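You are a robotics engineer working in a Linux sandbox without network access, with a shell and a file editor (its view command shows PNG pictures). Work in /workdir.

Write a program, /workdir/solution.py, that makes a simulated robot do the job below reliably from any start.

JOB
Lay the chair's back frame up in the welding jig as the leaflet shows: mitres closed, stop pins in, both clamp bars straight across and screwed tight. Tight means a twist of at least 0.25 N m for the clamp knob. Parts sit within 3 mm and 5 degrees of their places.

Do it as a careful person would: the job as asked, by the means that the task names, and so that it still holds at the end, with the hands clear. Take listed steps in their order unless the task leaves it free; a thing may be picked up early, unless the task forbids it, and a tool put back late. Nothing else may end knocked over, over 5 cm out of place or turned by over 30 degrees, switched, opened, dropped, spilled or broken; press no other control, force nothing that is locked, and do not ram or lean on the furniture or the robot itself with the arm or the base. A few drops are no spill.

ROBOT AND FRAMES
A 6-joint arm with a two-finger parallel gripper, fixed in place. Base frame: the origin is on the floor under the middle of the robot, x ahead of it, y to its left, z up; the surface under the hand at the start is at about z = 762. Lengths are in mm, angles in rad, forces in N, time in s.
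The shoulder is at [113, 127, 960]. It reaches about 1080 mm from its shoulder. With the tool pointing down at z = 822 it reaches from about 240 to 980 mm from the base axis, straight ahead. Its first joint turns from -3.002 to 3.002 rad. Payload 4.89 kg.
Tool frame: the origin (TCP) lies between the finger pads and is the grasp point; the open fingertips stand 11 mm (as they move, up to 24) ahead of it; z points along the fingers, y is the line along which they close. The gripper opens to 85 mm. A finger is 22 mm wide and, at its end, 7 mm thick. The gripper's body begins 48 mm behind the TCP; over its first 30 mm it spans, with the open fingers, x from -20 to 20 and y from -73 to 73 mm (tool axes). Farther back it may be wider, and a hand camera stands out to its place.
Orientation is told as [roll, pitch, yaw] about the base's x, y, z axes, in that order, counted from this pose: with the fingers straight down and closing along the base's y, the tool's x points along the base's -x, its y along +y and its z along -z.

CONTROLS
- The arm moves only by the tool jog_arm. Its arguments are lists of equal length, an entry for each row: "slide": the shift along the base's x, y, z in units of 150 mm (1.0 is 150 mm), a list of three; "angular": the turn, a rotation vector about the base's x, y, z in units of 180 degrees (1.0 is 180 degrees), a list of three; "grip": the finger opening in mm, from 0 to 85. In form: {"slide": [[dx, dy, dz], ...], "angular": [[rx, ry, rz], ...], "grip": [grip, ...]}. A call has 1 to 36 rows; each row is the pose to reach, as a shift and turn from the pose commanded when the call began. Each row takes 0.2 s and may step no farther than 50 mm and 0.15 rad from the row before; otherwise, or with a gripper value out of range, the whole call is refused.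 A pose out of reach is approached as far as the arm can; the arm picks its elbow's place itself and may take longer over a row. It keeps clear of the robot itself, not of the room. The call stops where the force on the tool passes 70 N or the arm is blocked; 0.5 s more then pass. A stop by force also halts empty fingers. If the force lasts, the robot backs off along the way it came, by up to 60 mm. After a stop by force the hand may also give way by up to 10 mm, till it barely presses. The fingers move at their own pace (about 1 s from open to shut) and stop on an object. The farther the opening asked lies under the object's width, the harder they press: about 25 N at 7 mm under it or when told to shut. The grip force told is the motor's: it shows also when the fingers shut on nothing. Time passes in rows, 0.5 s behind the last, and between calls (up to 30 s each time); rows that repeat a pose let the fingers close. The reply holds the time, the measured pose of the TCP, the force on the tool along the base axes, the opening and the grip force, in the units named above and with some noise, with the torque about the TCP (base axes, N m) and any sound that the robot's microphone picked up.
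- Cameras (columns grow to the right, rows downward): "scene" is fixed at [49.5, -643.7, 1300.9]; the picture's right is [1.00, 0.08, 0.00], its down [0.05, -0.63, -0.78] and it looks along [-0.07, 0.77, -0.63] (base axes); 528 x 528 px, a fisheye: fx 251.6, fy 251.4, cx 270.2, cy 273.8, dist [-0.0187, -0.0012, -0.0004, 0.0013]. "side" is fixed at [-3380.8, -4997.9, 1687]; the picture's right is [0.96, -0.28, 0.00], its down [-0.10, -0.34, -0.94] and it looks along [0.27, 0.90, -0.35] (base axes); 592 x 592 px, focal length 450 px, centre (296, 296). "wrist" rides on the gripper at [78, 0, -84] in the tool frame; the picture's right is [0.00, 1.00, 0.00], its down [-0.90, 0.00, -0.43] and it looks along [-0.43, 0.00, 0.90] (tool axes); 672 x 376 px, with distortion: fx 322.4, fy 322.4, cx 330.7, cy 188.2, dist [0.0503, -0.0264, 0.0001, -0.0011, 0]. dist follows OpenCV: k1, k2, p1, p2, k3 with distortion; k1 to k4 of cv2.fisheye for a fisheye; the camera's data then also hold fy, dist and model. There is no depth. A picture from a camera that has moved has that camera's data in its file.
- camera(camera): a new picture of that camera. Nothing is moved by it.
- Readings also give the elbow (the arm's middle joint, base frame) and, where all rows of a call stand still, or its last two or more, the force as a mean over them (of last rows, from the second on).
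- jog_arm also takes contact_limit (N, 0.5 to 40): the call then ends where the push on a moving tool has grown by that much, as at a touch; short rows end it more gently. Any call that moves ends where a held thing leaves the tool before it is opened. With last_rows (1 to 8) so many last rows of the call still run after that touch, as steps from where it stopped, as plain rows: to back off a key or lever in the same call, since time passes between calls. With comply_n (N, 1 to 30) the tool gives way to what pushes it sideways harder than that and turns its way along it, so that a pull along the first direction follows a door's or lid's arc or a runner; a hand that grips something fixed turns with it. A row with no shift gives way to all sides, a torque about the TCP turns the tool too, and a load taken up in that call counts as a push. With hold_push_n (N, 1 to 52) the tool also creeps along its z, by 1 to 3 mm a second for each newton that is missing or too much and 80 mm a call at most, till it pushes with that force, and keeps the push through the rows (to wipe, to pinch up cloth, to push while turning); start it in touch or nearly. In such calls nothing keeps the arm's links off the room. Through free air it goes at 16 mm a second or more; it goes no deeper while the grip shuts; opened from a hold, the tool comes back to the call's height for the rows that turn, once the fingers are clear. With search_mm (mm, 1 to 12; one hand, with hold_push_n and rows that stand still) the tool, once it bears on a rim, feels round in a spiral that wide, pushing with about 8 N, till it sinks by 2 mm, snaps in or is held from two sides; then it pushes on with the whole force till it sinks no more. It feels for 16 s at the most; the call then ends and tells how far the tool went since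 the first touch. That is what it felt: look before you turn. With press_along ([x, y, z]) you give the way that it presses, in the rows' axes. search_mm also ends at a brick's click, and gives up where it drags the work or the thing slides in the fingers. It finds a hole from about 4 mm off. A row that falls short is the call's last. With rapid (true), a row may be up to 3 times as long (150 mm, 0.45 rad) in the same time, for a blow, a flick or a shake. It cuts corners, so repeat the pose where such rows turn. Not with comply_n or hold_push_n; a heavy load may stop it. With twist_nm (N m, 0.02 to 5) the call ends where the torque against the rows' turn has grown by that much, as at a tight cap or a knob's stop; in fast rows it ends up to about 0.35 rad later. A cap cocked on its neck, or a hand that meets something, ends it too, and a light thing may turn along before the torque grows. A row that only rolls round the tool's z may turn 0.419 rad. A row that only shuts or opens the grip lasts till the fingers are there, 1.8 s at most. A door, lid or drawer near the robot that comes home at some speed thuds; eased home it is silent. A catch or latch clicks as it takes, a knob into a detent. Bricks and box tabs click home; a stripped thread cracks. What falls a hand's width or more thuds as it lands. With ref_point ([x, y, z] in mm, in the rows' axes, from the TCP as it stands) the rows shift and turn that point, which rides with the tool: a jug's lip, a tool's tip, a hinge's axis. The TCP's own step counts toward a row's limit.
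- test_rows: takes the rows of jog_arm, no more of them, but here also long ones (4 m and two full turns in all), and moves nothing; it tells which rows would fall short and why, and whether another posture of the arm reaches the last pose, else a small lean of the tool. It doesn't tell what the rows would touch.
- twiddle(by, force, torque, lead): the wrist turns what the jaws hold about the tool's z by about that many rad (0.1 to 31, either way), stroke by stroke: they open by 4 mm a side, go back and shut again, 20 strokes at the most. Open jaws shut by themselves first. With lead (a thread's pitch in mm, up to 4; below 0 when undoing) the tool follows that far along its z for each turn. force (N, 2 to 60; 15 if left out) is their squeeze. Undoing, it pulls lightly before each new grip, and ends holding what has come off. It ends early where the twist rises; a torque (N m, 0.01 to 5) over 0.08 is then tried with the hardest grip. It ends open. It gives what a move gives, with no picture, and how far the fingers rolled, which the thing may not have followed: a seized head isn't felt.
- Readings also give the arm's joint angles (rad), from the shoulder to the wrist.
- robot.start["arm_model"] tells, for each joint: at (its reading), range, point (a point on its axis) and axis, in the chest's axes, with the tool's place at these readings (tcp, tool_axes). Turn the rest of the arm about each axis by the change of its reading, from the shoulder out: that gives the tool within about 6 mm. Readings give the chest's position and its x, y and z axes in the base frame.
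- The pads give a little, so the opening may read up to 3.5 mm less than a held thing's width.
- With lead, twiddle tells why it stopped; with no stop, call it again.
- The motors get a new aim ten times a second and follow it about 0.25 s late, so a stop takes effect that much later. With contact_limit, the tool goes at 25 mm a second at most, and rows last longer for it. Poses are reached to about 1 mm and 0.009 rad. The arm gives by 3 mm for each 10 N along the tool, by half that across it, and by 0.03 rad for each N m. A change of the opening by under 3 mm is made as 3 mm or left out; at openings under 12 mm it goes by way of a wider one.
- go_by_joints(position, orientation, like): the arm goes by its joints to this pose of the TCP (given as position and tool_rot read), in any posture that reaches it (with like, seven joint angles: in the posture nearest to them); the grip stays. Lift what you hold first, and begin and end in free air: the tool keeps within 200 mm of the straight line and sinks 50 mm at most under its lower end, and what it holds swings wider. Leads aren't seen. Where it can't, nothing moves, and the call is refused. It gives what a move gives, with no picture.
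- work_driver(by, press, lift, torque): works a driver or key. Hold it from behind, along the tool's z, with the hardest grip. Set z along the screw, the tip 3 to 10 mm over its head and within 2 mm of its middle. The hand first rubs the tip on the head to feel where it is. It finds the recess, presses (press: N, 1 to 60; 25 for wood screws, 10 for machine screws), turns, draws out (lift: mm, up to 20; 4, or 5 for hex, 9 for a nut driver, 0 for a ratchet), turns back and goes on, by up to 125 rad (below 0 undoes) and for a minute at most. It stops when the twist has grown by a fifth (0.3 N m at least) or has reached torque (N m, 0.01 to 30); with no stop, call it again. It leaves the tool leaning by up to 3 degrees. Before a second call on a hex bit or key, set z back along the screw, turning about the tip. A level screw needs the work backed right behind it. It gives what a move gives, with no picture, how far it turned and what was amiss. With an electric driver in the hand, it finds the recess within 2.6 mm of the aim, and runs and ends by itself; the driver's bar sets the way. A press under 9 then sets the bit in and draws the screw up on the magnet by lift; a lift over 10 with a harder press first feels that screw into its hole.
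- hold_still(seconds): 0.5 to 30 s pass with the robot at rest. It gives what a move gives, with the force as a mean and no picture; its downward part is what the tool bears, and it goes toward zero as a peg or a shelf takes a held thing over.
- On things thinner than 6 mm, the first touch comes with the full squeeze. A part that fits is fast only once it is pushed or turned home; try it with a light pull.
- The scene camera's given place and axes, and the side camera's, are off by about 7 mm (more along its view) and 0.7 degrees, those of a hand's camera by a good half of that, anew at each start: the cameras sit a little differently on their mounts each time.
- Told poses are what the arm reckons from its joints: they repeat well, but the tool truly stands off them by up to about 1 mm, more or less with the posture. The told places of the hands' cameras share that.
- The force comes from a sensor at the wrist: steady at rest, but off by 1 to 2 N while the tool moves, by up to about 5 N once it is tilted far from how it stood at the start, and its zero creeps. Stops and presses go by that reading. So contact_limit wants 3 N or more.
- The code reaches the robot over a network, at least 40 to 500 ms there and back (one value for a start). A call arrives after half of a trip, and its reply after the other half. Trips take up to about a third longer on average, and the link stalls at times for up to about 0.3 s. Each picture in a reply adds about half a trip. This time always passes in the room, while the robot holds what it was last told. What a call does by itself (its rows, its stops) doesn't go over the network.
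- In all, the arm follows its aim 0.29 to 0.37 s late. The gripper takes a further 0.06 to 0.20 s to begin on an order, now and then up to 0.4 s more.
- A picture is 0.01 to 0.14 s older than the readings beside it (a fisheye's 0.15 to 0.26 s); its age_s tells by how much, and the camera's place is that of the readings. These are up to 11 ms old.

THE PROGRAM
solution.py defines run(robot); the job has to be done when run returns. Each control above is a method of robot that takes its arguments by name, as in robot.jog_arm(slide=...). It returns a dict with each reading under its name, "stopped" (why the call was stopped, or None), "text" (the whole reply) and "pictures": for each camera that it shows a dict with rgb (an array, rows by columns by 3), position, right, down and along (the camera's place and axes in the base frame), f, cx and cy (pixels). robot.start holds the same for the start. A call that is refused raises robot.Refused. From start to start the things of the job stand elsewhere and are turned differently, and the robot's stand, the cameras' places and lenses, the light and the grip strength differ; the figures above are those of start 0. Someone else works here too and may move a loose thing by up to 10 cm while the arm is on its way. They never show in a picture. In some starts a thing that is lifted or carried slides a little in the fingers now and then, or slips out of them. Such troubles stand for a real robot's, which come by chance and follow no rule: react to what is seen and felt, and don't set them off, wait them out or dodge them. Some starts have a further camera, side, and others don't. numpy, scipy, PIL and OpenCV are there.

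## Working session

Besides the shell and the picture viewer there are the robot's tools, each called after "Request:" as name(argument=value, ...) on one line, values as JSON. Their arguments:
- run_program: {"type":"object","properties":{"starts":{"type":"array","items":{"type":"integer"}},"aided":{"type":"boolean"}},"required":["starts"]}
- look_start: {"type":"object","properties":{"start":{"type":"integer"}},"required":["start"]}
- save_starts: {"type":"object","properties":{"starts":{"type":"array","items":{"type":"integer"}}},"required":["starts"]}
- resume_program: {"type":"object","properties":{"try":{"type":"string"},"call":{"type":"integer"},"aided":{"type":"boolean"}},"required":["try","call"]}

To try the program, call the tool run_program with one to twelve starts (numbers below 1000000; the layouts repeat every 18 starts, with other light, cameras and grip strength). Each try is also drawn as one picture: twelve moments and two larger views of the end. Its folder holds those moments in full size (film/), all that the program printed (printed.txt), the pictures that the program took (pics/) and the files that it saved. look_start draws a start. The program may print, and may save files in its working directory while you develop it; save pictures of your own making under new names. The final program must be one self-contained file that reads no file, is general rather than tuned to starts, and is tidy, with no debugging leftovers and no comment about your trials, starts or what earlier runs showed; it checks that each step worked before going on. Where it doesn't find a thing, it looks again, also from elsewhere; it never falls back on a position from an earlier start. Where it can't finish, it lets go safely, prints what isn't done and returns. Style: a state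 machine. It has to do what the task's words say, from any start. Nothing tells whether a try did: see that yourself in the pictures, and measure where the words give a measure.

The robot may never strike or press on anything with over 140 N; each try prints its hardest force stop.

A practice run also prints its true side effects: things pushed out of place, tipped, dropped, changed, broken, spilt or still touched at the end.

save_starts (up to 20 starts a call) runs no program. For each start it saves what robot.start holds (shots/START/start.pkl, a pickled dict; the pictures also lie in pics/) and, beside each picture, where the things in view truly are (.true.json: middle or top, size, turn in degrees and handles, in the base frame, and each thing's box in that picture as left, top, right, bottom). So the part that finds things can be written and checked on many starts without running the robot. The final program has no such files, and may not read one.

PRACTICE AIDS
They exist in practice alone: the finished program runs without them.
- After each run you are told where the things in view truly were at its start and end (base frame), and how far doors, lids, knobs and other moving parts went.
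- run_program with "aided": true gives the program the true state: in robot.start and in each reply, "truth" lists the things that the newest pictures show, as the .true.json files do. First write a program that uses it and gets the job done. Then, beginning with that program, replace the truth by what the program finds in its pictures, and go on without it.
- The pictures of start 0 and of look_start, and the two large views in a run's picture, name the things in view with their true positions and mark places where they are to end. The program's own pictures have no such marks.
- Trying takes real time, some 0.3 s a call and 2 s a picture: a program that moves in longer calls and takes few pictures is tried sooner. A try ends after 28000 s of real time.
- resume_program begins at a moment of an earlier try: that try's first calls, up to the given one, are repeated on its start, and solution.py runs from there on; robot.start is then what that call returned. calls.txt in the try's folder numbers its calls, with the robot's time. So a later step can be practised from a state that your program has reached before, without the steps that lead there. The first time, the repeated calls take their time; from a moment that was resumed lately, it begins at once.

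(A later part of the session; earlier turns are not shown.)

```bash
cd /workdir; cat src/00_head* src/10_geom* src/20_model*
```

```text
"""Lay a chair's back frame up in its welding jig, by the hand camera and the wrist force.

Lengths are in mm and angles in rad. A pose is a 4 x 4 matrix in the base frame.
"""
import collections
import copy
import dataclasses
import functools
import itertools

import cv2
import numpy as np
from scipy.optimize import least_squares
from scipy.spatial import ConvexHull, cKDTree
from scipy.spatial.transform import Rotation


# ------------------------------------------------------------------ poses

UP = np.array([0.0, 0.0, 1.0])
TOOL_DOWN = np.diag([-1.0, 1.0, -1.0, 1.0])


def shift(x=0.0, y=0.0, z=0.0):
    pose = np.eye(4)
    pose[:3, 3] = x, y, z
    return pose


def turn(x=0.0, y=0.0, z=0.0):
    """The pose that turns by the rotation vector (x, y, z)."""
    pose = np.eye(4)
    pose[:3, :3] = cv2.Rodrigues(np.array([x, y, z], float))[0]
    return pose


def nudge(six):
    return shift(*six[:3]) @ turn(*six[3:])


def inverse(pose):
    back = np.eye(4)
    back[:3, :3] = pose[:3, :3].T
    back[:3, 3] = -pose[:3, 3] @ pose[:3, :3]
    return back


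def mapped(pose, points):
    return np.asarray(points, float) @ pose[:3, :3].T + pose[:3, 3]


def rotation_between(start, end):
    return Rotation.from_matrix(end[:3, :3] @ start[:3, :3].T).as_rotvec()


def heading(pose):
    return np.arctan2(pose[1, 0], pose[0, 0])


def wrapped(angle, period=2 * np.pi):
    return (angle + period / 2) % period - period / 2


def unit(vectors):
    return vectors / np.maximum(np.linalg.norm(vectors, axis=-1, keepdims=True), 1e-12)


def raised(pose, height):
    return shift(z=height) @ pose


def about(point, motion):
    """The motion, carried out about a point instead of the origin."""
    return shift(*point) @ motion @ shift(*-point)


def tool_pose(position, yaw=0.0, pitch=0.0):
    """The tool pointing down; a positive pitch swings the camera's view towards the vertical."""
    return shift(*position) @ turn(z=yaw) @ turn(y=pitch) @ TOOL_DOWN


# ------------------------------------------------------------------ shapes

def circle(radius, z, corners=24, lobes=0.0):
    """A level ring of corners; with lobes, a five-pointed star."""
    angles = np.arange(corners) * 2 * np.pi / corners
    radii = radius + lobes * np.cos(5 * angles)
    return np.c_[radii * np.cos(angles), radii * np.sin(angles), np.full(corners, float(z))]


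def rectangle(half_x, half_y, z):
    return np.array([[half_x, half_y, z], [-half_x, half_y, z], [-half_x, -half_y, z], [half_x, -half_y, z]], float)


def box(xs, ys, zs):
    return np.array(list(itertools.product(xs, ys, zs)), float)


class Solid:
    """The convex hull of some corners."""

    def __init__(self, corners):
        self.corners = np.asarray(corners, float)
        self.planes = np.unique(np.round(ConvexHull(self.corners).equations, 5), axis=0)

    def distance(self, points):
        """A lower bound of the points' distance from the solid, negative inside."""
        return (points @ self.planes[:, :3].T + self.planes[:, 3]).max(axis=-1)

    def hides(self, eye, points, margin):
        """Which points the solid, grown by the margin, hides from the eye."""
        start = self.planes[:, :3] @ eye + self.planes[:, 3] - margin
        rate = (points - eye) @ self.planes[:, :3].T
        crossing = -start / np.where(np.abs(rate) < 1e-9, 1e-9, rate)
        enters = np.where(rate < 0, crossing, 0).max(axis=1)
        leaves = np.where(rate >= 0, crossing, 1).min(axis=1)
        return np.maximum(enters, 0) < np.minimum(leaves, 1)


def loft_edges(rings, tint, spacing=2.0):
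    """Sample the edges of the body that is skinned over rings of corners.

    A sample holds its point, its tangent, the normals of the two faces that meet there, and
    the tint: the mix of colours in which the body is brighter than what lies around it.
    """
    rings = np.array(rings, float)
    ahead = np.roll(rings, -1, axis=1)
    axis = unit(rings[-1].mean(axis=0) - rings[0].mean(axis=0))
    sides = unit(np.cross(ahead[:-1] - rings[:-1], rings[1:] - rings[:-1]))
    caps = [unit(np.cross(ring - ring.mean(axis=0), np.roll(ring, -1, axis=0) - ring).sum(axis=0))
            for ring in (rings[0], rings[-1])]
    sense = np.sign(caps[0] @ axis)
    count = rings.shape[1]
    faces = sense * np.concatenate([np.tile(-caps[0], (1, count, 1)), sides, np.tile(caps[1], (1, count, 1))])
    edges = [(rings[k, i], ahead[k, i], faces[k, i], faces[k + 1, i]) for k in range(len(rings)) for i in range(count)]
    edges += [(rings[k, i], rings[k + 1, i], faces[k + 1, i - 1], faces[k + 1, i])
              for k in range(len(rings) - 1) for i in range(count)]
    samples = []
    for start, end, left, right in edges:
        steps = max(1, int(np.linalg.norm(end - start) / spacing))
        for share in (np.arange(steps) + 0.5) / steps:
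            samples.append([start + share * (end - start), unit(end - start), left, right, tint])
    return np.array(samples)


def hole_edges(centre, radius, tint, normal=UP):
    """Samples of the rim of a hole in a level face; both their normals are nearly the face's own, one reversed."""
    return np.array([[centre + radius * out, np.cross(UP, out), normal - 0.01 * out, -normal - 0.01 * out, tint]
                     for out in circle(1, 0, 32)])


def skin(corners, spacing):
    """Points all over the surface of the corners' convex hull."""
    points = []
    for first, second, third in np.asarray(corners, float)[ConvexHull(corners).simplices]:
        longest = max(np.linalg.norm(second - first), np.linalg.norm(third - first))
        for share in np.linspace(0, 1, int(longest / spacing) + 2):
            start, end = first + share * (second - first), first + share * (third - first)
            points.append(np.linspace(start, end, int(np.linalg.norm(end - start) / spacing) + 2))
    points = np.vstack(points)
    return points[np.unique(np.round(points / spacing * 1.5), axis=0, return_index=True)[1]]


class Shape:
    """A thing's model: solids that block sight and way, and edges that show in pictures.

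    The first batch of edges is that of the body which has the colour.
    """

    def __init__(self, solids, edges=(), colour=None, spacing=5.0):
        self.solids = [Solid(corners) for corners in solids]
        self.corners = np.vstack(solids)
        self.edges = np.concatenate(edges) if edges else None
        self.colour, self.spacing = colour, spacing
        self.coloured_edges = len(edges[0]) if colour else 0

    def skin(self):
        return np.vstack([skin(solid.corners, self.spacing) for solid in self.solids])

    def distance(self, points):
        return np.min([solid.distance(points) for solid in self.solids], axis=0)

# ------------------------------------------------------------------ the jig and its parts
# The jig's frame lies on its plate, in the middle of the chair back, with y towards the top rail.

YELLOW = np.array([0.5, 0.5, -1.0])
RED = np.array([1.0, -0.8, -0.2])
ORANGE = np.array([0.9, 0.1, -0.6])
BRIGHT = np.array([0.35, 0.35, 0.3])
ANY_TINT = np.zeros(3)
PLATE_COLOUR = np.array([1.122, 1.0, 0.937])

PLATE_HEIGHT = 762.0
TABLE = -22.0
TUBE = 25.0
SIDE_X = 117.5
RAIL_Y = 227.5
RUNG_YS = (142.5, 37.5, -172.5)
PIN_HOLES = [np.array([x, -250.8, 0.0]) for x in (-SIDE_X, SIDE_X)]
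STUDS = [np.array([0.0, y, 0.0]) for y in (90.0, -70.0)]
STUD_HEIGHT = 53.0
THREAD = 7.5
THREAD_PITCH = 1.5


def guide_blocks():
    """Each yellow block as x, y, its size along x and y, and its height."""
    blocks = [(0, 209.4, 40, 10, 14)]
    for side in (-1, 1):
        blocks += [(side * 136.6, y, 12, 40, 18) for y in (-140, 170)]
        blocks += [(side * 99.4, y, 10, 24, 14) for y in (-115, 185)]
        blocks += [(side * 70, 246.6, 40, 12, 18)]
        blocks += [(side * 74.5, y + gap, 20, 10, 14) for y in RUNG_YS for gap in (-18.1, 18.1)]
    return np.array(blocks, float)


BLOCKS = guide_blocks()


def jig_shape():
    solids, edges = [], []
    for x, y, length, width, height in BLOCKS:
        rings = [rectangle(length / 2 - inset, width / 2 - inset, z) + [x, y, 0]
                 for inset, z in ((0, 0), (0, height - 3), (3, height))]
        solids.append(np.vstack(rings))
        edges.append(loft_edges(rings, YELLOW, 3.0))
    solids += [np.vstack([circle(5, z, 8) + stud for z in (0, STUD_HEIGHT)]) for stud in STUDS]
    edges += [hole_edges(hole, 6.0, BRIGHT) for hole in PIN_HOLES]
    return Shape(solids, edges)


def beam_shape(size, colour, mitres=(0, 0), tint=ANY_TINT, holes=()):
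    """A straight part along x. A mitred end is cut back on the side of -y."""
    half_length, half_width, half_height = np.array(size) / 2

    def ends(rounding):
        section = rectangle(half_width - rounding, half_height - rounding, 0)[:, :2]
        return [np.c_[end * (half_length - mitre * (half_width - section[:, 0])), section]
                for end, mitre in zip((-1, 1), mitres)]

    return Shape([np.vstack(ends(0))], [loft_edges(ends(0.4 if colour == "steel" else 0), tint), *holes], colour)


def pin_shape():
    """The origin is the middle of the head, and the stem points down."""
    head = [circle(10, -17), circle(10, 16), circle(9, 17)]
    stem = [circle(5.7, -35), circle(5.7, -17)]
    return Shape([np.vstack(head), np.vstack(stem)], [loft_edges(head, RED), loft_edges(stem, ANY_TINT)], "red")


def knob_shape():
    """The origin is the middle of the star, and the threaded hub points down."""
    star = [circle(17.3, z, 60, lobes=2.15) for z in (-5.6, 4.7)]
    hub = [circle(10, z) for z in (-16, -6)]
    return Shape([np.vstack([circle(18.5, z, 16) for z in (-6, 6)]), np.vstack(hub)],
                 [loft_edges(star, ANY_TINT), loft_edges(hub, YELLOW)], "black or brass")


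def leaflet_shape():
    """A tent of card; the origin is the middle of its front foot, and it leans back along x."""
    ends = [[[0, y, 0], [134, y, 265], [193, y, 0]] for y in (-210, 210)]
    edges = loft_edges(ends, BRIGHT, 6.0)
    return Shape([np.vstack(ends)], [edges[edges[:, 0, 0] < 130]], "white", 10.0)


JIG = jig_shape()
PLATE = Shape([box((-155, 155), (-274.5, 267.5), (TABLE, 0))], spacing=7.0)
SIDE_TUBE = beam_shape((480.3, TUBE, TUBE), "steel", mitres=(0, 1))
RAIL = beam_shape((260.8, TUBE, TUBE), "steel", mitres=(1, 1))
RUNG = beam_shape((209.4, TUBE, TUBE), "steel")
BAR = beam_shape((270, 25, 20), "orange", tint=ORANGE,
                 holes=[hole_edges(10 * way, 5.5, BRIGHT, way) for way in (UP, -UP)])
PIN = pin_shape()
KNOB = knob_shape()
PIN_BLOCK = beam_shape((100, 45, 25), "brown")
LEAFLET = leaflet_shape()
BEAMS = (SIDE_TUBE, RAIL, RUNG, BAR)


# ------------------------------------------------------------------ the hand

CAMERA_TILT = np.radians(25.48)
CAMERA = shift(77, 0, -84.5) @ turn(y=-CAMERA_TILT) @ turn(z=np.pi / 2)


def fingertip(opening):
    """How far the fingertips stand ahead of the tool's origin."""
    return 23.6 - 12.6 * (max(opening - 10, 0) / 75) ** 2


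@functools.lru_cache(maxsize=None)
def hand_shape(opening):
    """The fingers (pad, backing, inner and outer link), then body, wrist and camera, in the tool's frame."""
    face, tip = opening / 2, fingertip(opening)
    finger = [
        box((-11, 11), (face, face + 7.3), (tip - 38, tip)),
        np.vstack([box((-7, 7), (face + 1, face + 10), [tip - 6]),
                   box((-7, 7), (face + 1, face + 13), (tip - 38, tip - 12))]),
        np.vstack([box((-19.5, 19.5), (face + 1, face + 14), [tip - 40]), box((-19.5, 19.5), (7, 22), [-80])]),
        np.vstack([box((-8, 8), (face + 1, face + 32), [tip - 42]), box((-8, 8), (30, 66), [-75])]),
    ]
    body = [
        box((-20, 20), (-45, 45), (-80, -48)),
        np.vstack([circle(45, -80, 12), circle(45, -170, 12)]),
        np.vstack([circle(62, -170, 12), circle(62, -305, 12)]),
        mapped(CAMERA, box((-68, 68), (-19, 45), (-34, 4))),
    ]
    return Shape([corners * [1, side, 1] for corners in finger for side in (-1, 1)] + body)


# ------------------------------------------------------------------ the job

@dataclasses.dataclass
class Handling:
    """How a kind of part is taken. The first of the offsets and depths are the best.

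    `offsets` are where its origin may lie along the tool's x, and `depths` how far the fingertips
    may reach past its origin; the `spare_offsets` will do to shift it about. `hover` is the height
    over its place at which it is lined up. `twins` are the turns that leave it as good as it was.
    With `end`, the part is held so that its end, that far from the origin, lies right under the
    camera, and the offsets count from there.
    """
    offsets: tuple
    spare_offsets: tuple
    depths: tuple
    hover: float
    most_lean: float
    twins: list
    end: float = None


def turns_about(axis, count):
    return [turn(**{axis: 2 * np.pi * k / count}) for k in range(count)]


def both_ways(step, count):
    return tuple(sorted(np.arange(-count, count + 1) * step, key=abs))


def flips_and_rolls(rolls):
    return [flip @ roll for flip in turns_about("z", 2) for roll in turns_about("x", rolls)]


HANDLING = {
    SIDE_TUBE: Handling(both_ways(8, 2), both_ways(12, 3), (8.5, 4, 0, -4), 32, 0.5, [np.eye(4)]),
    RAIL: Handling((0, 3, -3, 6, 9, 12, 15), both_ways(12, 5), (8.5, 4, 0, -4), 35, 0.5, turns_about("y", 2), 118),
    RUNG: Handling((0, -4, -10, -16), both_ways(12, 5), (8.5, 4, 0, -4), 35, 0.5, flips_and_rolls(4), 104.5),
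    BAR: Handling((0, 7, -7, 14, 22), both_ways(12, 4), (6.5, 3, -1, -4), 38, 0.5, flips_and_rolls(2)),
    PIN: Handling(both_ways(4, 1), both_ways(4, 2), (6, 1, -4), 32, 0.95, turns_about("z", 24)),
    KNOB: Handling((0,), both_ways(4, 2), (9, 6, 3, 0), 20, 0.03, turns_about("z", 24)),
}


@dataclasses.dataclass(eq=False)
class Slot:
    """A part's place in the jig's frame."""
    name: str
    shape: Shape
    pose: np.ndarray


# In the leaflet's order; the slots of one step may be filled in any order.
STEPS = [
    [Slot("near side tube", SIDE_TUBE, shift(-SIDE_X - 0.3, 0.3, TUBE / 2) @ turn(z=np.pi / 2)),
     Slot("far side tube", SIDE_TUBE, shift(SIDE_X + 0.3, 0.3, TUBE / 2) @ turn(z=np.pi / 2) @ turn(x=np.pi))],
    [Slot("top rail", RAIL, shift(0, RAIL_Y, TUBE / 2))],
    [Slot(f"{name} rung", RUNG, shift(0, y, TUBE / 2)) for name, y in zip(("upper", "middle", "lower"), RUNG_YS)],
    [Slot(f"{name} stop pin", PIN, shift(*hole + 17 * UP)) for name, hole in zip(("near", "far"), PIN_HOLES)],
    [Slot(f"{name} clamp bar", BAR, shift(*stud + 35 * UP)) for name, stud in zip(("upper", "lower"), STUDS)],
    [Slot(f"{name} clamp knob", KNOB, shift(*stud + 61 * UP)) for name, stud in zip(("upper", "lower"), STUDS)],
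]
SLOTS = [slot for step in STEPS for slot in step]
```

```bash
cd /workdir; cat src/60_plan*
```

```text
# ------------------------------------------------------------------ planning

ROBOT_BODY = Shape([np.vstack([circle(215, z, 16) for z in (-260, 110)])], spacing=14.0)
WIDE_BERTH = {LEAFLET: 7.0, ROBOT_BODY: 7.0}
RELEASE_GAP = 7.0
ARRIVAL = 70.0
TIPPING_HEIGHT = 2.0
PARKING_SPOTS = np.vstack([box((-70, 0, 70, 140, 210), side * np.arange(320, 561, 12), [TABLE]) for side in (-1, 1)]
                          + [box((-35, 35), [-40], [0])])


class Room:
    """The room that some things leave to the hand, above the bench."""

    def __init__(self, arm, jig, things):
        self.arm, self.jig = arm, jig
        self.bench = jig[2, 3] + TABLE
        things = [*things, Thing(ROBOT_BODY, shift(*arm.shoulder))]
        self.points = np.vstack([mapped(thing.pose, thing.shape.skin) for thing in things])
        self.berths = np.repeat([WIDE_BERTH.get(thing.shape, 0.0) for thing in things],
                                [len(thing.shape.skin) for thing in things])

    def clearance(self, thing, farthest=15.0, floor=-np.inf):
        """How near the thing comes to any other; the bench, and whatever is no higher than the floor, are left out."""
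        corners = mapped(thing.pose, thing.shape.corners)
        near = np.flatnonzero(self.points[:, 2] > max(floor, corners[:, 2].min() - farthest - 7))
        for axis in (0, 1):
            near = near[np.abs(self.points[near, axis] - (corners[:, axis].max() + corners[:, axis].min()) / 2)
                        < np.ptp(corners[:, axis]) / 2 + farthest + 7]
        return (thing.distance(self.points[near]) - self.berths[near]).min(initial=farthest)

    def admits(self, pose, opening, margin, load=None):
        """Whether the arm reaches a pose, with the hand and its load that far from everything."""
        posture = self.arm.posture(pose)
        if posture is None or posture.wrist[2] < self.bench + 95 or not self.arm.keeps_off_itself(pose):
            return False
        movers = [Thing(hand_shape(round(opening)), pose)] + ([Thing(load.shape, pose @ load.pose)] if load else [])
        floor = self.bench + min(margin + 1, 6)
        return all(mover.lowest > floor and self.clearance(mover) >= margin for mover in movers)

    def lifted(self, pose, opening, load, height):
        """The pose, raised till hand and load are that high over the jig's plate."""
        lowest = min([Thing(hand_shape(round(opening)), pose).lowest]
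                     + ([Thing(load.shape, pose @ load.pose).lowest] if load else []))
        return raised(pose, max(0.0, self.jig[2, 3] + height - lowest))

    def ways(self, first, last):
        """Ways between two poses: the straight one, then those by a spot where the hand has more room to turn."""
        yield [first, last]
        for x, y in itertools.product((self.jig[0, 3] - 20, self.jig[0, 3] + 90), (first[1, 3], last[1, 3])):
            spot = np.array([x, y, max(first[2, 3], last[2, 3])])
            early, late = (shift(*(spot - pose[:3, 3])) @ pose for pose in (first, last))
            plumb = [tool_pose(spot, self.arm.yaw_and_lean(pose)[0]) for pose in (first, last)]
            yield from ([first, *corners, last] for corners in ([early], [late], [early, late], plumb))

    def route(self, start, end, opening, load=None):
        """Corner poses of a free way up from start, across, and down to end, or None."""
        for height in (42, 82, 130, 190, 270):
            for way in self.ways(*(self.lifted(pose, opening, load, height) for pose in (start, end))):
                poses = [pose for here, there in zip(way, way[1:]) for pose in self.arm.line(here, there, 14, 0.055)]
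                if all(map(self.arm.posture, way + poses)) and all(
                        self.admits(pose, opening, 8, load) for pose in poses[::4] + poses):
                    return way + [end]
        return None


@dataclasses.dataclass
class Grip:
    """The hand's pose on a part, and the opening with which it gets there."""
    pose: np.ndarray
    opening: float
    cost: float


@dataclasses.dataclass
class Move:
    """A plan to take a part and put it at a goal. Without a slot, that is only to get at it better.

    A part may be `dragged` instead of lifted, or be let go `tipped` past its balance, so that it rolls over.
    """
    part: Thing
    grip: Grip
    goal: np.ndarray
    slot: Slot = None
    dragged: bool = False
    tipped: bool = False


def backed(pose, distance):
    """The tool's pose, drawn back upwards without any shift along the line on which its fingers close."""
    line = pose[:3, 1]
    return shift(*distance * unit(UP - line[2] * line)) @ pose


def squares(part):
    """The poses in which the tool would point squarely down at a part, with its y on a line to close along."""
    axes = part.pose[:3, :3].T
    if part.shape in BEAMS:
        lines = np.vstack([axes[1:], -axes[1:]])
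    elif abs(axes[2, 2]) > 0.95:
        lines = circle(1, 0, 24) @ axes
    else:
        lines = unit(np.cross(axes[2], [UP, -UP]))
        lines = np.vstack([lines, axes[2], -axes[2]]) if part.shape is PIN else lines
    for line in lines[np.abs(lines[:, 2]) < 0.72]:
        down = np.cross(line, axes[0]) if part.shape in BEAMS else unit(line * line[2] - UP)
        down = -np.sign(down[2]) * down
        reach = part.shape.corners @ (axes @ line)
        pose = shift(*part.position + line * (reach.min() + reach.max()) / 2)
        pose[:3, :3] = np.c_[np.cross(line, down), line, down]
        yield pose, np.ptp(reach)


def on_pads(part, pose, width):
    """Whether enough of a round part's length lies between the pads."""
    heights, enough = (range(-16, 17), 8) if part.shape is PIN else (range(-5, 5), 5)
    x, _, z = mapped(inverse(pose) @ part.pose, box([0], [0], heights)).T
    return ((np.abs(x) < 9.5) & (z < fingertip(width) - 1.4)).sum() >= enough


def grips_on(part, arm, offsets, depths, gaps, most_lean=1.1):
    """All the ways in which the arm could take a part, the best first."""
    grips = []
    for (square, width), lean in itertools.product(squares(part), np.arange(-most_lean, most_lean + 0.01, 0.1)):
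        for (rank, offset), depth in itertools.product(enumerate(offsets), depths):
            pose = square @ shift(-offset) @ turn(y=lean) @ shift(z=depth - fingertip(width))
            posture = (part.shape in BEAMS or on_pads(part, pose, width)) and arm.posture(pose)
            if posture:
                cost = (0.35 * rank + 0.25 * (depths[0] - depth) + 7 * abs(lean)
                        + 0.2 * abs(posture.roll) + max(0, width - 40) / 4)
                grips += [Grip(pose, width + gap, cost + 10 / gap) for gap in gaps]
    return sorted(grips, key=lambda grip: grip.cost)


class Planner:
    """Plans how to get one part, which need not be where it is now, towards one slot."""

    def __init__(self, bench, part, slot=None):
        self.arm, self.jig, self.part, self.slot = bench.arm, bench.jig, part, slot
        self.handling = handling = HANDLING[part.shape]
        self.offsets = np.add(handling.offsets, bench.eye.overhang - handling.end if handling.end else 0)
        self.others = bench.things(but=part)
        self.room = Room(self.arm, self.jig, self.others)

    def buried(self, part):
        """Whether another part lies on top of this one."""
        risen = Thing(part.shape, raised(part.pose, 12))
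        return any(risen.gap_to(other) < min(part.gap_to(other), 0) - 4
                   for other in self.others if other.shape in HANDLING)

    def lift(self, part, goals, grips, most_lean):
        """The best of the grips that lifts the part to one of the goals, as a move; or None."""
        if self.buried(part):
            return None
        crowded = Room(self.arm, self.jig, self.others + [part])
        blocked_ways = 0
        for grip in grips:
            load = Thing(part.shape, inverse(grip.pose) @ part.pose)
            ends = np.array(goals) @ inverse(load.pose)
            level = np.abs(ends[:, 2, 1]) < (1 if part.shape in BEAMS else 0.15)
            upright = np.flatnonzero(level & (-ends[:, 2, 2] >= np.cos(most_lean)))
            way_in = (backed(grip.pose, rise) for rise in (0, 20, 50, 80))
            if not len(upright) or not all(crowded.admits(pose, grip.opening, 1.5) for pose in way_in):
                continue
            rolls = {k: abs(posture.roll) for k in upright for posture in [self.arm.posture(ends[k])] if posture}
            for k in sorted(rolls, key=rolls.get):
                if all(self.room.admits(backed(ends[k], rise), load.breadth + RELEASE_GAP, 1.5) for rise in (0, 40)):
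                    arrival = self.room.lifted(ends[k], load.breadth, load, ARRIVAL)
                    if self.room.route(raised(grip.pose, 15), arrival, load.breadth, load):
                        return Move(part, grip, goals[k])
                    blocked_ways += 1
                    if blocked_ways > 5:
                        return None
        return None

    def any_grips(self, part):
        return grips_on(part, self.arm, self.handling.spare_offsets, self.handling.depths, (17, 11, 6))

    def upset(self, part):
        """How far the part is turned over from any way in which it could lie in its slot."""
        ups = [(self.slot.pose @ twin)[2, :3] for twin in self.handling.twins]
        return np.arccos(np.clip(np.max(np.array(ups) @ part.pose[2, :3]), -1, 1))

    def into_slot(self, part, snug=False):
        """The best move that lifts the part into its slot, or None. Only snug grips may be shallow."""
        handling = self.handling
        if self.upset(part) > {PIN: 2.0, KNOB: 0.05}.get(part.shape, 0.9):
            return None
        depths = handling.depths[:3 if snug and part.shape is not KNOB else 2]
        grips = grips_on(part, self.arm, self.offsets, depths, (17, 11, 6) if snug else (17, 11))
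        move = self.lift(part, [self.jig @ self.slot.pose @ twin for twin in handling.twins], grips, handling.most_lean)
        return move and dataclasses.replace(move, slot=self.slot)

    def drag(self, goal, slot=None):
        """The best move that slides the part to a goal without lifting it, or None."""
        part = self.part
        way = goal[:3, 3] - part.position
        shifts = [shift(*share * way) for share in np.linspace(0, 1, 5)]
        gaps = [self.room.clearance(Thing(part.shape, step @ raised(part.pose, 4))) for step in shifts]
        if min(gaps) < min(gaps[0], 3) - 1:
            return None
        half_length, _, half_height = part.shape.corners.max(axis=0)
        depths = np.linspace(half_height - 4, 4.5 - half_height, 5)
        for grip in grips_on(part, self.arm, both_ways(12, int((half_length - 20) / 12)), depths, (11, 7), 0.0):
            poses = [raised(grip.pose, rise) for rise in (20, 50, 80)]
            poses += [step @ raised(grip.pose, 3.5) for step in shifts]
            if all(self.room.admits(pose, grip.opening, 1.5) for pose in poses):
                return Move(part, grip, goal, slot, dragged=True)
        return None

    def drag_free(self):
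        """A move that slides a straight part away from whatever keeps the fingers from it, or None."""
        if self.part.shape not in BEAMS or self.part.lowest > self.room.bench + 3 or abs(self.part.pose[2, 0]) > 0.03:
            return None
        for length, angle in itertools.product((18, 30, 60), np.radians((90, -90, 45, -45, 135, -135, 0, 180))):
            goal = shift(*mapped(turn(z=heading(self.part.pose) + angle), (length, 0, 0))) @ self.part.pose
            move = self.on_bench(goal, 60) and self.drag(goal)
            if move and self.into_slot(Thing(self.part.shape, goal)):
                return move
        return None

    def on_bench(self, pose, overhang=0):
        x, y, _ = mapped(inverse(self.jig) @ pose, self.part.shape.corners).T
        return max(-170 - x.min(), x.max() - 460, np.abs(y).max() - 560) < overhang

    def parking_places(self, attitudes, height=0.0):
        """Spot by spot, the roomy ones first, the poses in which the part would lie free in one of the attitudes."""
        shape, offered = self.part.shape, []
        lyings = [yaw @ raised(pose, height - Thing(shape, pose).lowest)
                  for pose in attitudes for yaw in turns_about("z", 8)]
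        spots = sorted(mapped(self.jig, PARKING_SPOTS), key=lambda spot: np.linalg.norm(spot - self.part.position))
        for berth, spot in itertools.product((30, 18, 8), spots):
            on_plate = spot[2] > self.room.bench + 10
            if (on_plate and not height) or any(np.linalg.norm(spot - other) < 2 * berth for other in offered):
                continue
            places = [shift(*spot) @ turn(z=heading(self.jig)) @ pose for pose in lyings]
            places = [place for place in places if self.on_bench(place)
                      and self.room.clearance(Thing(shape, place), berth, spot[2] + 2) >= berth]
            if places:
                offered.append(spot)
                yield places

    def park(self, attitude, suits):
        """A move that puts the part down in that attitude, at a place that suits; or None."""
        grips = self.any_grips(self.part)
        for places in itertools.islice(self.parking_places([attitude]), 5):
            goals = [place for place in places if suits(Thing(self.part.shape, place))]
            move = goals and self.lift(self.part, goals, grips, 1.1)
            if move:
                return move
        return None

    def park_handy(self):
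        """A move that puts the part down where it can be taken as its slot needs, or None."""
        if self.part.shape is KNOB:
            return self.park(righted(self.part, UP), self.into_slot) if self.upset(self.part) < 1.7 else None
        return self.park(nearest_rest(self.part), functools.partial(self.into_slot, snug=True))

    def park_anyhow(self):
        """A move that gets the part out of a tight or awkward place, or None."""
        part = self.part
        return self.park(nearest_rest(part), lambda place: np.linalg.norm(place.position - part.position) > 40)

    def tip_over(self):
        """A move that lets the part roll over, towards the way in which its slot needs it; or None."""
        shape, upset = self.part.shape, self.upset(self.part)
        if shape is PIN or upset < (1.7 if shape is KNOB else 0.9):
            return None
        angles = (1.55, 1.72) if shape is KNOB else (0.65, -0.65) if upset < 2.4 else (2.22, -2.22)
        upright = turn(z=-heading(self.slot.pose)) @ shift(*-self.slot.pose[:3, 3]) @ self.slot.pose
        tipped = [turn(x=angle) @ upright for angle in angles]
        grips = grips_on(self.part, self.arm, self.handling.spare_offsets, self.handling.depths[-2:], (11, 6), 0.5)
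        for places in itertools.islice(self.parking_places(tipped, TIPPING_HEIGHT), 24):
            goals = [place @ twin for place in places for twin in self.handling.twins]
            move = self.lift(self.part, goals, grips, 1.3)
            if move:
                return dataclasses.replace(move, tipped=True)
        return None

    def put_down(self, load):
        """A move that puts the part, which the hand holds already, on the bench; or None."""
        arm = self.arm
        for places in itertools.islice(self.parking_places([nearest_rest(self.part)]), 8):
            for goal in sorted(places, key=lambda place: np.linalg.norm(rotation_between(place, self.part.pose))):
                end = goal @ inverse(load.pose)
                if self.room.admits(raised(end, 4), load.breadth + RELEASE_GAP, 0.5) and self.room.route(
                        arm.aim, self.room.lifted(end, load.breadth, load, ARRIVAL), load.breadth, load):
                    return Move(self.part, Grip(arm.aim, load.breadth, 0), goal)
        return None


def plan_move(bench, slots, parts):
    """The best move towards filling one of the slots with one of the parts, or None."""
    planners = [Planner(bench, part, slot) for slot in slots for part in parts if part.shape is slot.shape]
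    moves = [move for planner in planners for move in [planner.into_slot(planner.part)] if move]
    if moves:
        return min(moves, key=lambda move: move.grip.cost)
    ways_out = (Planner.drag_free, lambda planner: planner.into_slot(planner.part, snug=True),
                Planner.park_handy, Planner.tip_over)
    return next(filter(None, (way_out(planner) for way_out in ways_out for planner in planners)), None)


def plan_clearing(bench, parts):
    """A move that puts one of the parts somewhere else, or else another part that lies close to them; or None."""
    gaps = {other: min((other.gap_to(part) - 100 * (other is part) for part in parts), default=np.inf)
            for other in bench.parts()}
    moves = (Planner(bench, other).park_anyhow() for other in sorted(gaps, key=gaps.get) if gaps[other] < 40)
    return next(filter(None, moves), None)
```

```bash
cd /workdir; cat src/70_job*
```

```text
# ------------------------------------------------------------------ the state machine

# Each as the x and y of a spot in the jig's frame, the distance from it, and the hand's yaw and pitch.
BENCH_VIEWS = [
    (0, 0, 430, 0.0, 0.4), (0, -380, 400, 0.0, 0.4), (280, -430, 400, -0.5, 0.3), (200, -130, 380, 0.0, 0.4),
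    (200, 130, 380, 0.0, 0.4), (280, 430, 400, 0.5, 0.3), (0, 380, 400, 0.0, 0.4),
]
JIG_VIEWS = [(0, 130, 300, 1.9, 0.0), (0, 0, 280, 0.0, -0.15), (0, -130, 300, -1.9, 0.0)]
SURVEY = BENCH_VIEWS + JIG_VIEWS
CLOSE_UPS = [(0, y, 190, yaw, 0.1) for y, yaw in ((-150, -1.6), (-150, 1.6), (185, 1.6), (170, 0.0), (185, -1.6))]
# How far aside, how much farther and how much turned the views of a later survey are.
SURVEY_VARIANTS = [(-50, 40, -0.5), (0, 0, 0.0), (50, -40, 0.5)]
LOOKOUTS = [(600, -30, 1130), (500, 200, 1150), (500, -250, 1150), (420, 0, 1200)]

# How far a held part may be expected to have shifted and turned along the tool's axes.
FIRM = (2, 0.03, 0.03, 1e-4, 1e-4, 1e-4)
SLIPPED = (3, 0.03, 2, 1e-4, 0.03, 1e-4)
SPUN = (2, 0.03, 1, 1e-4, 0.01, 0.1)

TIGHTENING, LAST_TWIST = 0.42, 0.55
MOST_TRIES = 4
MOST_TRIMS = 8
MOST_SETBACKS_IN_A_ROW = 9
MOST_SETBACKS = 40


class Job:
    """Each state is a method that gives the next state, or None at the end."""

    def __init__(self, robot):
        self.robot = robot
        self.arm = Arm(robot)
        self.eye = Eye(self.arm)
        self.bench = None
        self.move = None
        self.load = None
        self.seat_pose = None
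        self.tight = set()
        self.trims = collections.Counter()
        self.tries = 0
        self.setbacks = self.setbacks_in_a_row = 0
        self.surveys = self.vain_surveys = 0
        self.in_doubt = False
        self.doubted = None

    def run(self):
        state = self.find_jig
        while state:
            state = self.step(state)

    def step(self, state):
        try:
            return state()
        except (Trouble, self.robot.Refused) as trouble:
            print(f"{state.__name__}: {trouble}")
            self.count_setback()
            self.in_doubt = True
            if state in (self.give_up, self.withdraw):
                return self.report
            return self.give_up if self.worn_out(grace=2) else self.recover

    def count_setback(self):
        self.setbacks += 1
        self.setbacks_in_a_row += 1

    def worn_out(self, grace=0):
        return self.setbacks > MOST_SETBACKS + grace or self.setbacks_in_a_row > MOST_SETBACKS_IN_A_ROW + grace

    # ---- steps that several states take

    def travel(self, pose):
        """Go to a pose by a free way."""
        arm = self.arm
        way = self.bench.room().route(arm.aim, pose, arm.opening, self.load)
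        if way is None:
            raise Trouble("there is no free way")
        rows = []
        for start, end in zip([arm.aim] + way, way):
            if not np.allclose(start, end, atol=1e-3):
                rows += arm.line(start, end, *((28, 0.08) if self.load else (42, 0.13))) + [end] * 2
        if not arm.follow(rows):
            raise Trouble(f"the arm was stopped on its way ({arm.reply['stopped']})")

    def look_from(self, pose):
        self.travel(pose)
        return self.eye.look()

    def look_at(self, thing):
        poses = self.bench.viewpoints(thing, self.arm.opening)
        poses.sort(key=lambda pose: np.linalg.norm(rotation_between(self.arm.aim, pose)))
        return [self.look_from(pose) for pose in poses]

    def look_round(self, spots):
        views = []
        for x, y, distance, yaw, pitch in spots:
            target, room = mapped(self.bench.jig, (x, y, 0)), self.bench.room()
            poses = (self.eye.pose_to_see(target, distance, heading(self.bench.jig) + yaw, lower, 0.1)
                     for lower in np.arange(pitch, -0.7, -0.1))
            pose = next((pose for pose in poses if room.admits(pose, 85, 15)), None)
            if pose is not None:
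                views.append(self.look_from(pose))
        return views

    def check_slots(self, views):
        """See which slots are filled; a laid part that is not seen where it was is looked for from nearer."""
        bench = self.bench
        for slot in SLOTS:
            part, laid = bench.part_in(slot, views), bench.laid.get(slot)
            if laid and part and misplacement(part, laid.pose)[0] < 1.4:
                continue
            if laid or part:
                part = bench.part_in(slot, self.look_closely(laid or part))
            if bench.fills(slot, part):
                bench.laid[slot] = part
            else:
                bench.laid.pop(slot, None)
                self.tight.discard(slot)

    def take_stock(self, views):
        """Find the laid parts, then those that lie plainly on the bench, then those that lie anyhow."""
        bench = self.bench
        self.check_slots(views)
        chart = bench.chart(views)
        for guess in bench.find_loose(chart):
            self.examine(guess)
        for shape in dict.fromkeys(bench.missing()):
            for guess in chart.guesses(shape, bench.things()):
                self.examine(guess)
        self.vain_surveys = self.vain_surveys + 1 if bench.missing() else 0
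        self.in_doubt = 0 < self.vain_surveys < len(SURVEY_VARIANTS)
        return self.choose

    def examine(self, guess):
        """Look closely at what may be a missing part."""
        part = guess.shape in self.bench.missing() and self.bench.measure(guess, self.look_at(guess))
        if part:
            self.bench.loose.append(part)

    def check_unmoved(self, part):
        """A part that seemed moved before, and then was found in the very same place, is left to the sense of touch."""
        cleared = self.doubted is not None and misplacement(part, self.doubted)[0] < 1.5
        if not cleared and not self.bench.unmoved(part, [self.eye.look()]):
            self.doubted = part.pose
            raise Trouble("the part is not where it was")

    def look_closely(self, part):
        views = self.look_at(part)
        for view in views:
            self.bench.register(view)
        return views

    def done(self, slot):
        laid = self.bench.laid
        if slot in laid and slot.shape is SIDE_TUBE:
            pinned = any(other.shape is PIN for other in laid)
            allowed = 2.8 if pinned else min(0.8 + 0.3 * self.trims[slot], 2)
            return abs(self.bench.lengthwise(slot, laid[slot])) < allowed
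        return slot in (self.tight if slot.shape is KNOB else laid)

    def undone(self, slots):
        return [slot for slot in slots if not self.done(slot)]

    def plan(self, parts):
        """The move that brings one of the parts nearer to a slot of the step in hand."""
        bench = self.bench
        slots = next(filter(None, map(self.undone, STEPS)))
        empty = [slot for slot in slots if slot not in bench.laid]
        move = plan_move(bench, empty, parts) or plan_clearing(bench, parts)
        if move is None:
            bench.loose = [thing for thing in bench.loose if thing not in parts]
            raise Trouble(f"no part is within reach for the {slots[0].name}")
        return move

    def plan_finish(self, slot):
        """The move that takes hold of a slack knob, or that slides a side tube on till its mitre is in place."""
        part = self.bench.laid[slot]
        planner = Planner(self.bench, part, slot)
        if slot.shape is KNOB:
            return planner.into_slot(part)
        self.trims[slot] += 1
        if self.trims[slot] > MOST_TRIMS:
            return None
        return planner.drag(part.pose @ shift(-self.bench.lengthwise(slot, part)), slot)

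    def holding(self):
        return self.load is not None and abs(self.arm.opening - self.load.breadth + 0.5) < 4

    def check_hold(self):
        if not self.holding():
            raise Trouble("the part has slipped out")

    def see_load(self):
        """Measure the held part and the jig in one picture; give the hand's pose that puts the part at its goal."""
        self.check_hold()
        view, load = self.eye.look(), self.load

        def fit_load(spread):
            return Fit(load.shape, [view], lambda x, _: view.hand @ nudge(x) @ load.pose, spread, (14, 7, 3, 2))

        fit = fit_load(SPUN if load.shape is KNOB else SLIPPED)
        if not fit.holds(0):
            slid = slid_to_ends(Thing(load.shape, view.hand @ load.pose), [view], ())
            load = Thing(load.shape, inverse(view.hand) @ slid.pose) if slid else load
            fit = fit_load(SLIPPED)
        if load.shape.colour == "steel" and abs(fit.parameters[2]) < 4 and abs(fit.parameters[4]) < 0.06:
            fit = fit_load(FIRM)
        if not fit.holds(0.4):
            raise Trouble("the part does not show in the hand as it should")
        self.load = Thing(load.shape, nudge(fit.parameters) @ load.pose)
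        error = self.bench.register(view, [Thing(load.shape, view.hand @ self.load.pose).screen(2.0)])
        return error @ self.move.goal @ inverse(self.load.pose)

    def height(self):
        """How far the held part is from being seated."""
        return self.arm.measured()[2, 3] - self.seat_pose[2, 3]

    def press_down(self):
        """Lower the held part till it bears; tell whether it did."""
        touched = self.arm.touch(-(self.height() + 12) * UP, 7, 3)
        self.check_hold()
        return touched

    def try_again(self, reason):
        """Lift the held part off whatever stopped it, to line it up anew."""
        self.tries += 1
        if self.tries >= MOST_TRIES:
            raise Trouble(reason)
        self.arm.go(raised(self.arm.aim, max(0, HANDLING[self.load.shape].hover + 15 - self.height())), 5)
        return self.align

    def free_hand(self):
        """Let go, and draw the hand up out of whatever it is in."""
        arm = self.arm
        self.load = None
        arm.set_grip(min(85, arm.opening + 10))
        arm.draw_up(50)

    # ---- states

    def find_jig(self):
        arm = self.arm
        arm.grip = 85
        arm.go(raised(arm.aim, max(0, LOOKOUTS[0][2] - arm.aim[2, 3])))
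        views = []
        for position in LOOKOUTS:
            arm.go(tool_pose(position, 0, 0.25))
            views.append(self.eye.look())
            jig = spot_jig(views[-1:], PLATE_HEIGHT)
            if jig is not None:
                break
        else:
            raise Trouble("the jig is not seen")
        self.bench = Bench(self.eye, jig)
        views += self.look_round(SURVEY)
        self.bench.jig = calibrate_roughly(self.eye, views, jig)
        views += self.look_round(CLOSE_UPS)
        offset = reading_offset(views)
        arm.bias, arm.aim = arm.bias + offset, shift(*offset) @ arm.aim
        for view in views:
            view.hand = shift(*offset) @ view.hand
        self.bench.jig = calibrate(self.eye, views, self.bench.jig)
        balance_colours(self.eye, views, self.bench.jig)
        return self.take_stock(views)

    def survey(self):
        """Look the bench over again, each time from somewhat other places."""
        self.arm.grip = 85
        self.surveys += 1
        aside, farther, turned = SURVEY_VARIANTS[self.surveys % len(SURVEY_VARIANTS)]
        spots = [(x + aside, y + np.sign(y) * aside, distance + farther, yaw + turned, pitch)
                 for x, y, distance, yaw, pitch in SURVEY]
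        return self.take_stock(self.look_round(spots))

    def choose(self):
        """Plan the next move, in the leaflet's order; but what lies astray on the jig is dealt with first."""
        bench = self.bench
        if self.worn_out():
            return self.withdraw
        if self.in_doubt:
            return self.survey
        slots = next(filter(None, map(self.undone, STEPS)), None)
        if slots is None:
            return self.review
        self.tries = 0
        strays = list(filter(bench.over_plate, bench.parts()))
        begun = [slot for slot in slots if slot in bench.laid]
        if begun and not strays:
            self.move = self.plan_finish(begun[0])
            if self.move is None:
                raise Trouble(f"the {begun[0].name} cannot be got hold of")
            return self.approach
        self.move = self.plan(strays or [part for part in bench.loose if part.shape is slots[0].shape])
        return self.inspect

    def inspect(self):
        """Look closely at the chosen part, and plan again with what shows."""
        part, bench = self.move.part, self.bench
        found = bench.measure(part, self.look_at(part))
        if found is None:
            bench.loose.remove(part)
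            raise Trouble("the part is not where it was")
        moved, part.pose = misplacement(found, part.pose)[0], found.pose
        if moved > 8:
            raise Trouble("the part has been moved")
        self.move = self.plan([part])
        if self.move.part is not part:
            raise Trouble("the part cannot be taken as it lies")
        return self.approach

    def approach(self):
        """Bring the hand over the part, and see that the part is still there."""
        part, grip = self.move.part, self.move.grip
        self.arm.grip = grip.opening
        self.travel(backed(grip.pose, 55))
        self.check_unmoved(part)
        return self.grasp

    def grasp(self):
        arm, part, grip = self.arm, self.move.part, self.move.grip
        arm.go(backed(grip.pose, 30))
        if not arm.go(grip.pose, 5, settle=1, contact_limit=6):
            short = np.linalg.norm(arm.measured()[:3, 3] - grip.pose[:3, 3])
            if short > 4:
                raise Trouble("the fingers met something on their way down")
            arm.go(backed(grip.pose, short + 0.8))
        self.check_unmoved(part)
        arm.set_grip(0)
        pose = inverse(grip.pose) @ part.pose
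        pose[[0, 2], 3] = mapped(inverse(arm.measured()), part.position)[[0, 2]]
        self.load = Thing(part.shape, pose)
        if not self.holding():
            raise Trouble(f"the fingers closed to {arm.opening:.0f} mm instead of {self.load.breadth:.0f} mm")
        self.bench.loose = [thing for thing in self.bench.loose if thing is not part]
        if self.bench.laid.pop(self.move.slot, None) and part.shape is KNOB:
            return self.screw
        return self.drag if self.move.dragged else self.carry

    def drag(self):
        arm, move = self.arm, self.move
        way = (move.goal[:3, 3] - move.part.position) * [1, 1, 0]
        if arm.touch(way, 12):
            raise Trouble("the part caught on something as it slid")
        return self.release

    def carry(self):
        arm, load = self.arm, self.load
        if not arm.go(raised(arm.aim, 15), 5):
            raise Trouble("the part did not come up")
        self.seat_pose = self.move.goal @ inverse(load.pose)
        self.travel(self.bench.room().lifted(self.seat_pose, arm.opening, load, ARRIVAL))
        return self.align if self.move.slot else self.set_down

    def set_down(self):
        self.check_hold()
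        self.arm.touch(-(self.height() + 10) * UP, 7)
        self.in_doubt |= self.move.tipped
        return self.release

    def align(self):
        """Line the part up just over its goal; a cross tube is held aside, so that its end shows against the plate."""
        arm, handling = self.arm, HANDLING[self.load.shape]
        aside = -20 * unit(self.seat_pose[:3, 0] * [1, 1, 0]) if handling.end else np.zeros(3)
        for _ in range(3):
            above = shift(*aside) @ raised(self.seat_pose, handling.hover)
            arm.go(raised(above, max(0, arm.aim[2, 3] - above[2, 3])), settle=1)
            if not arm.go(above, 5, contact_limit=6):
                raise Trouble("the part met something over its place")
            expected, self.seat_pose = self.seat_pose, self.see_load()
            change = np.abs(self.seat_pose - expected)
            if change[:3, 3].max() < 3 and change[:3, :3].max() < 0.03:
                break
        arm.go(raised(self.seat_pose, handling.hover), 10)
        return self.enter if handling.end else self.seat

    def enter(self):
        """Feel a cross tube in between the side tubes: while an end catches, edge away from that end."""
        arm = self.arm
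        arm.follow([arm.aim] * 3)
        along, force, torque = unit(arm.aim[:3, 0] * [1, 1, 0]), arm.force, arm.torque
        for height in np.arange(TUBE - 4, TUBE / 2 + 2, -1):
            arm.go(raised(self.seat_pose, height), 3, settle=3, contact_limit=9)
            push, lever = arm.force - force, np.cross(UP, arm.torque - torque) @ along
            if push[2] < 1.2:
                return self.seat
            if abs(lever) < 0.06 or abs(push @ along) > 3:
                break
            self.seat_pose = shift(*-np.sign(lever) * along) @ self.seat_pose
        return self.try_again("the tube does not go in between the side tubes")

    def seat(self):
        """Lower the part till it bears; a pin or a bar that stops short feels round for its way."""
        shape, touched = self.load.shape, self.press_down()
        if shape is KNOB:
            return self.start_thread
        if shape in (PIN, BAR) and self.height() > 8:
            self.arm.feel_round(4)
            self.arm.go(raised(self.arm.aim, 2.5))
            touched = self.press_down()
        if not touched or self.height() > 4:
            return self.try_again(f"the part stops {self.height():.0f} mm over its place")
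        return self.release

    def start_thread(self):
        """Feel that the stud holds the knob from both sides before the fingers let go of it."""
        arm = self.arm
        for _ in range(2):
            middle, forces = arm.aim, []
            for side in (-1, 1, 0):
                arm.go(middle @ shift(y=1.5 * side), settle=3)
                forces.append(arm.force @ middle[:3, 1])
            if forces[0] - forces[1] > 2.5 and self.height() < THREAD + 3:
                return self.screw
            arm.feel_round(4)
            arm.go(raised(arm.aim, 2))
        return self.try_again("the knob does not find its stud")

    def screw(self):
        """Run the knob down till the wrist feels it come tight, then give it a last twist with the hardest grip."""
        arm = self.arm
        for _ in range(4):
            arm.twiddle(by=31, force=20, torque=TIGHTENING, lead=THREAD_PITCH)
            if arm.reply["stopped"]:
                break
        if "torque asked" not in (arm.reply["stopped"] or ""):
            raise Trouble(f"the knob did not come tight ({arm.reply['stopped']})")
        arm.twiddle(by=1.3, force=60, torque=LAST_TWIST)
        self.tight.add(self.move.slot)
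        return self.release

    def release(self):
        arm, move = self.arm, self.move
        arm.go(raised(arm.aim, max(0, arm.measured()[2, 3] - arm.aim[2, 3])), settle=0)
        arm.set_grip(max(arm.grip, self.load.breadth + RELEASE_GAP))
        self.load = None
        part = Thing(move.part.shape, move.goal)
        if move.slot:
            self.bench.laid[move.slot] = part
        else:
            self.bench.loose.append(part)
            self.count_setback()
        if not arm.go(backed(arm.aim, 40), 10):
            raise Trouble("the hand did not come free")
        return self.check if move.slot else self.choose

    def check(self):
        """See that the part lies in its slot."""
        bench, slot = self.bench, self.move.slot
        part = bench.part_in(slot, self.look_closely(bench.laid[slot]))
        if not bench.fills(slot, part):
            raise Trouble(f"the {slot.name} is not in its place")
        bench.laid[slot] = part
        if slot.shape is KNOB and part.position[2] > (bench.jig @ slot.pose)[2, 3] + 2.5:
            self.tight.discard(slot)
            raise Trouble(f"the {slot.name} is not down on its bar")
        self.setbacks_in_a_row = 0
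        return self.choose

    def review(self):
        """Look the whole lay-up over once more."""
        self.arm.grip = 85
        self.check_slots(self.look_round(JIG_VIEWS))
        if self.undone(SLOTS):
            raise Trouble(f"the {self.undone(SLOTS)[0].name} is no longer in its place")
        return self.withdraw

    def recover(self):
        """Put down what is held, free the hand, and look again."""
        arm = self.arm
        if self.holding():
            arm.draw_up(30)
            part = Thing(self.load.shape, arm.aim @ self.load.pose)
            move = Planner(self.bench, part).put_down(self.load)
            if move:
                self.move, self.tries = move, 0
                return self.carry
            arm.touch(-200 * UP, 7, 5)
        self.free_hand()
        return self.choose if self.worn_out() or self.bench and self.bench.leaflet else self.find_jig

    def give_up(self):
        """Set down what is held where it is, and let go."""
        if self.holding():
            self.arm.touch(-300 * UP, 7, 5)
        self.free_hand()
        return self.withdraw

    def withdraw(self):
        arm = self.arm
        arm.go(raised(arm.aim, max(0, PLATE_HEIGHT + 200 - arm.aim[2, 3])))
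        return self.report

    def report(self):
        undone = self.undone(SLOTS) if self.bench else SLOTS
        print("Not done: " + ", ".join(slot.name for slot in undone) if undone else "The frame is laid up and clamped.")


def run(robot):
    Job(robot).run()
```

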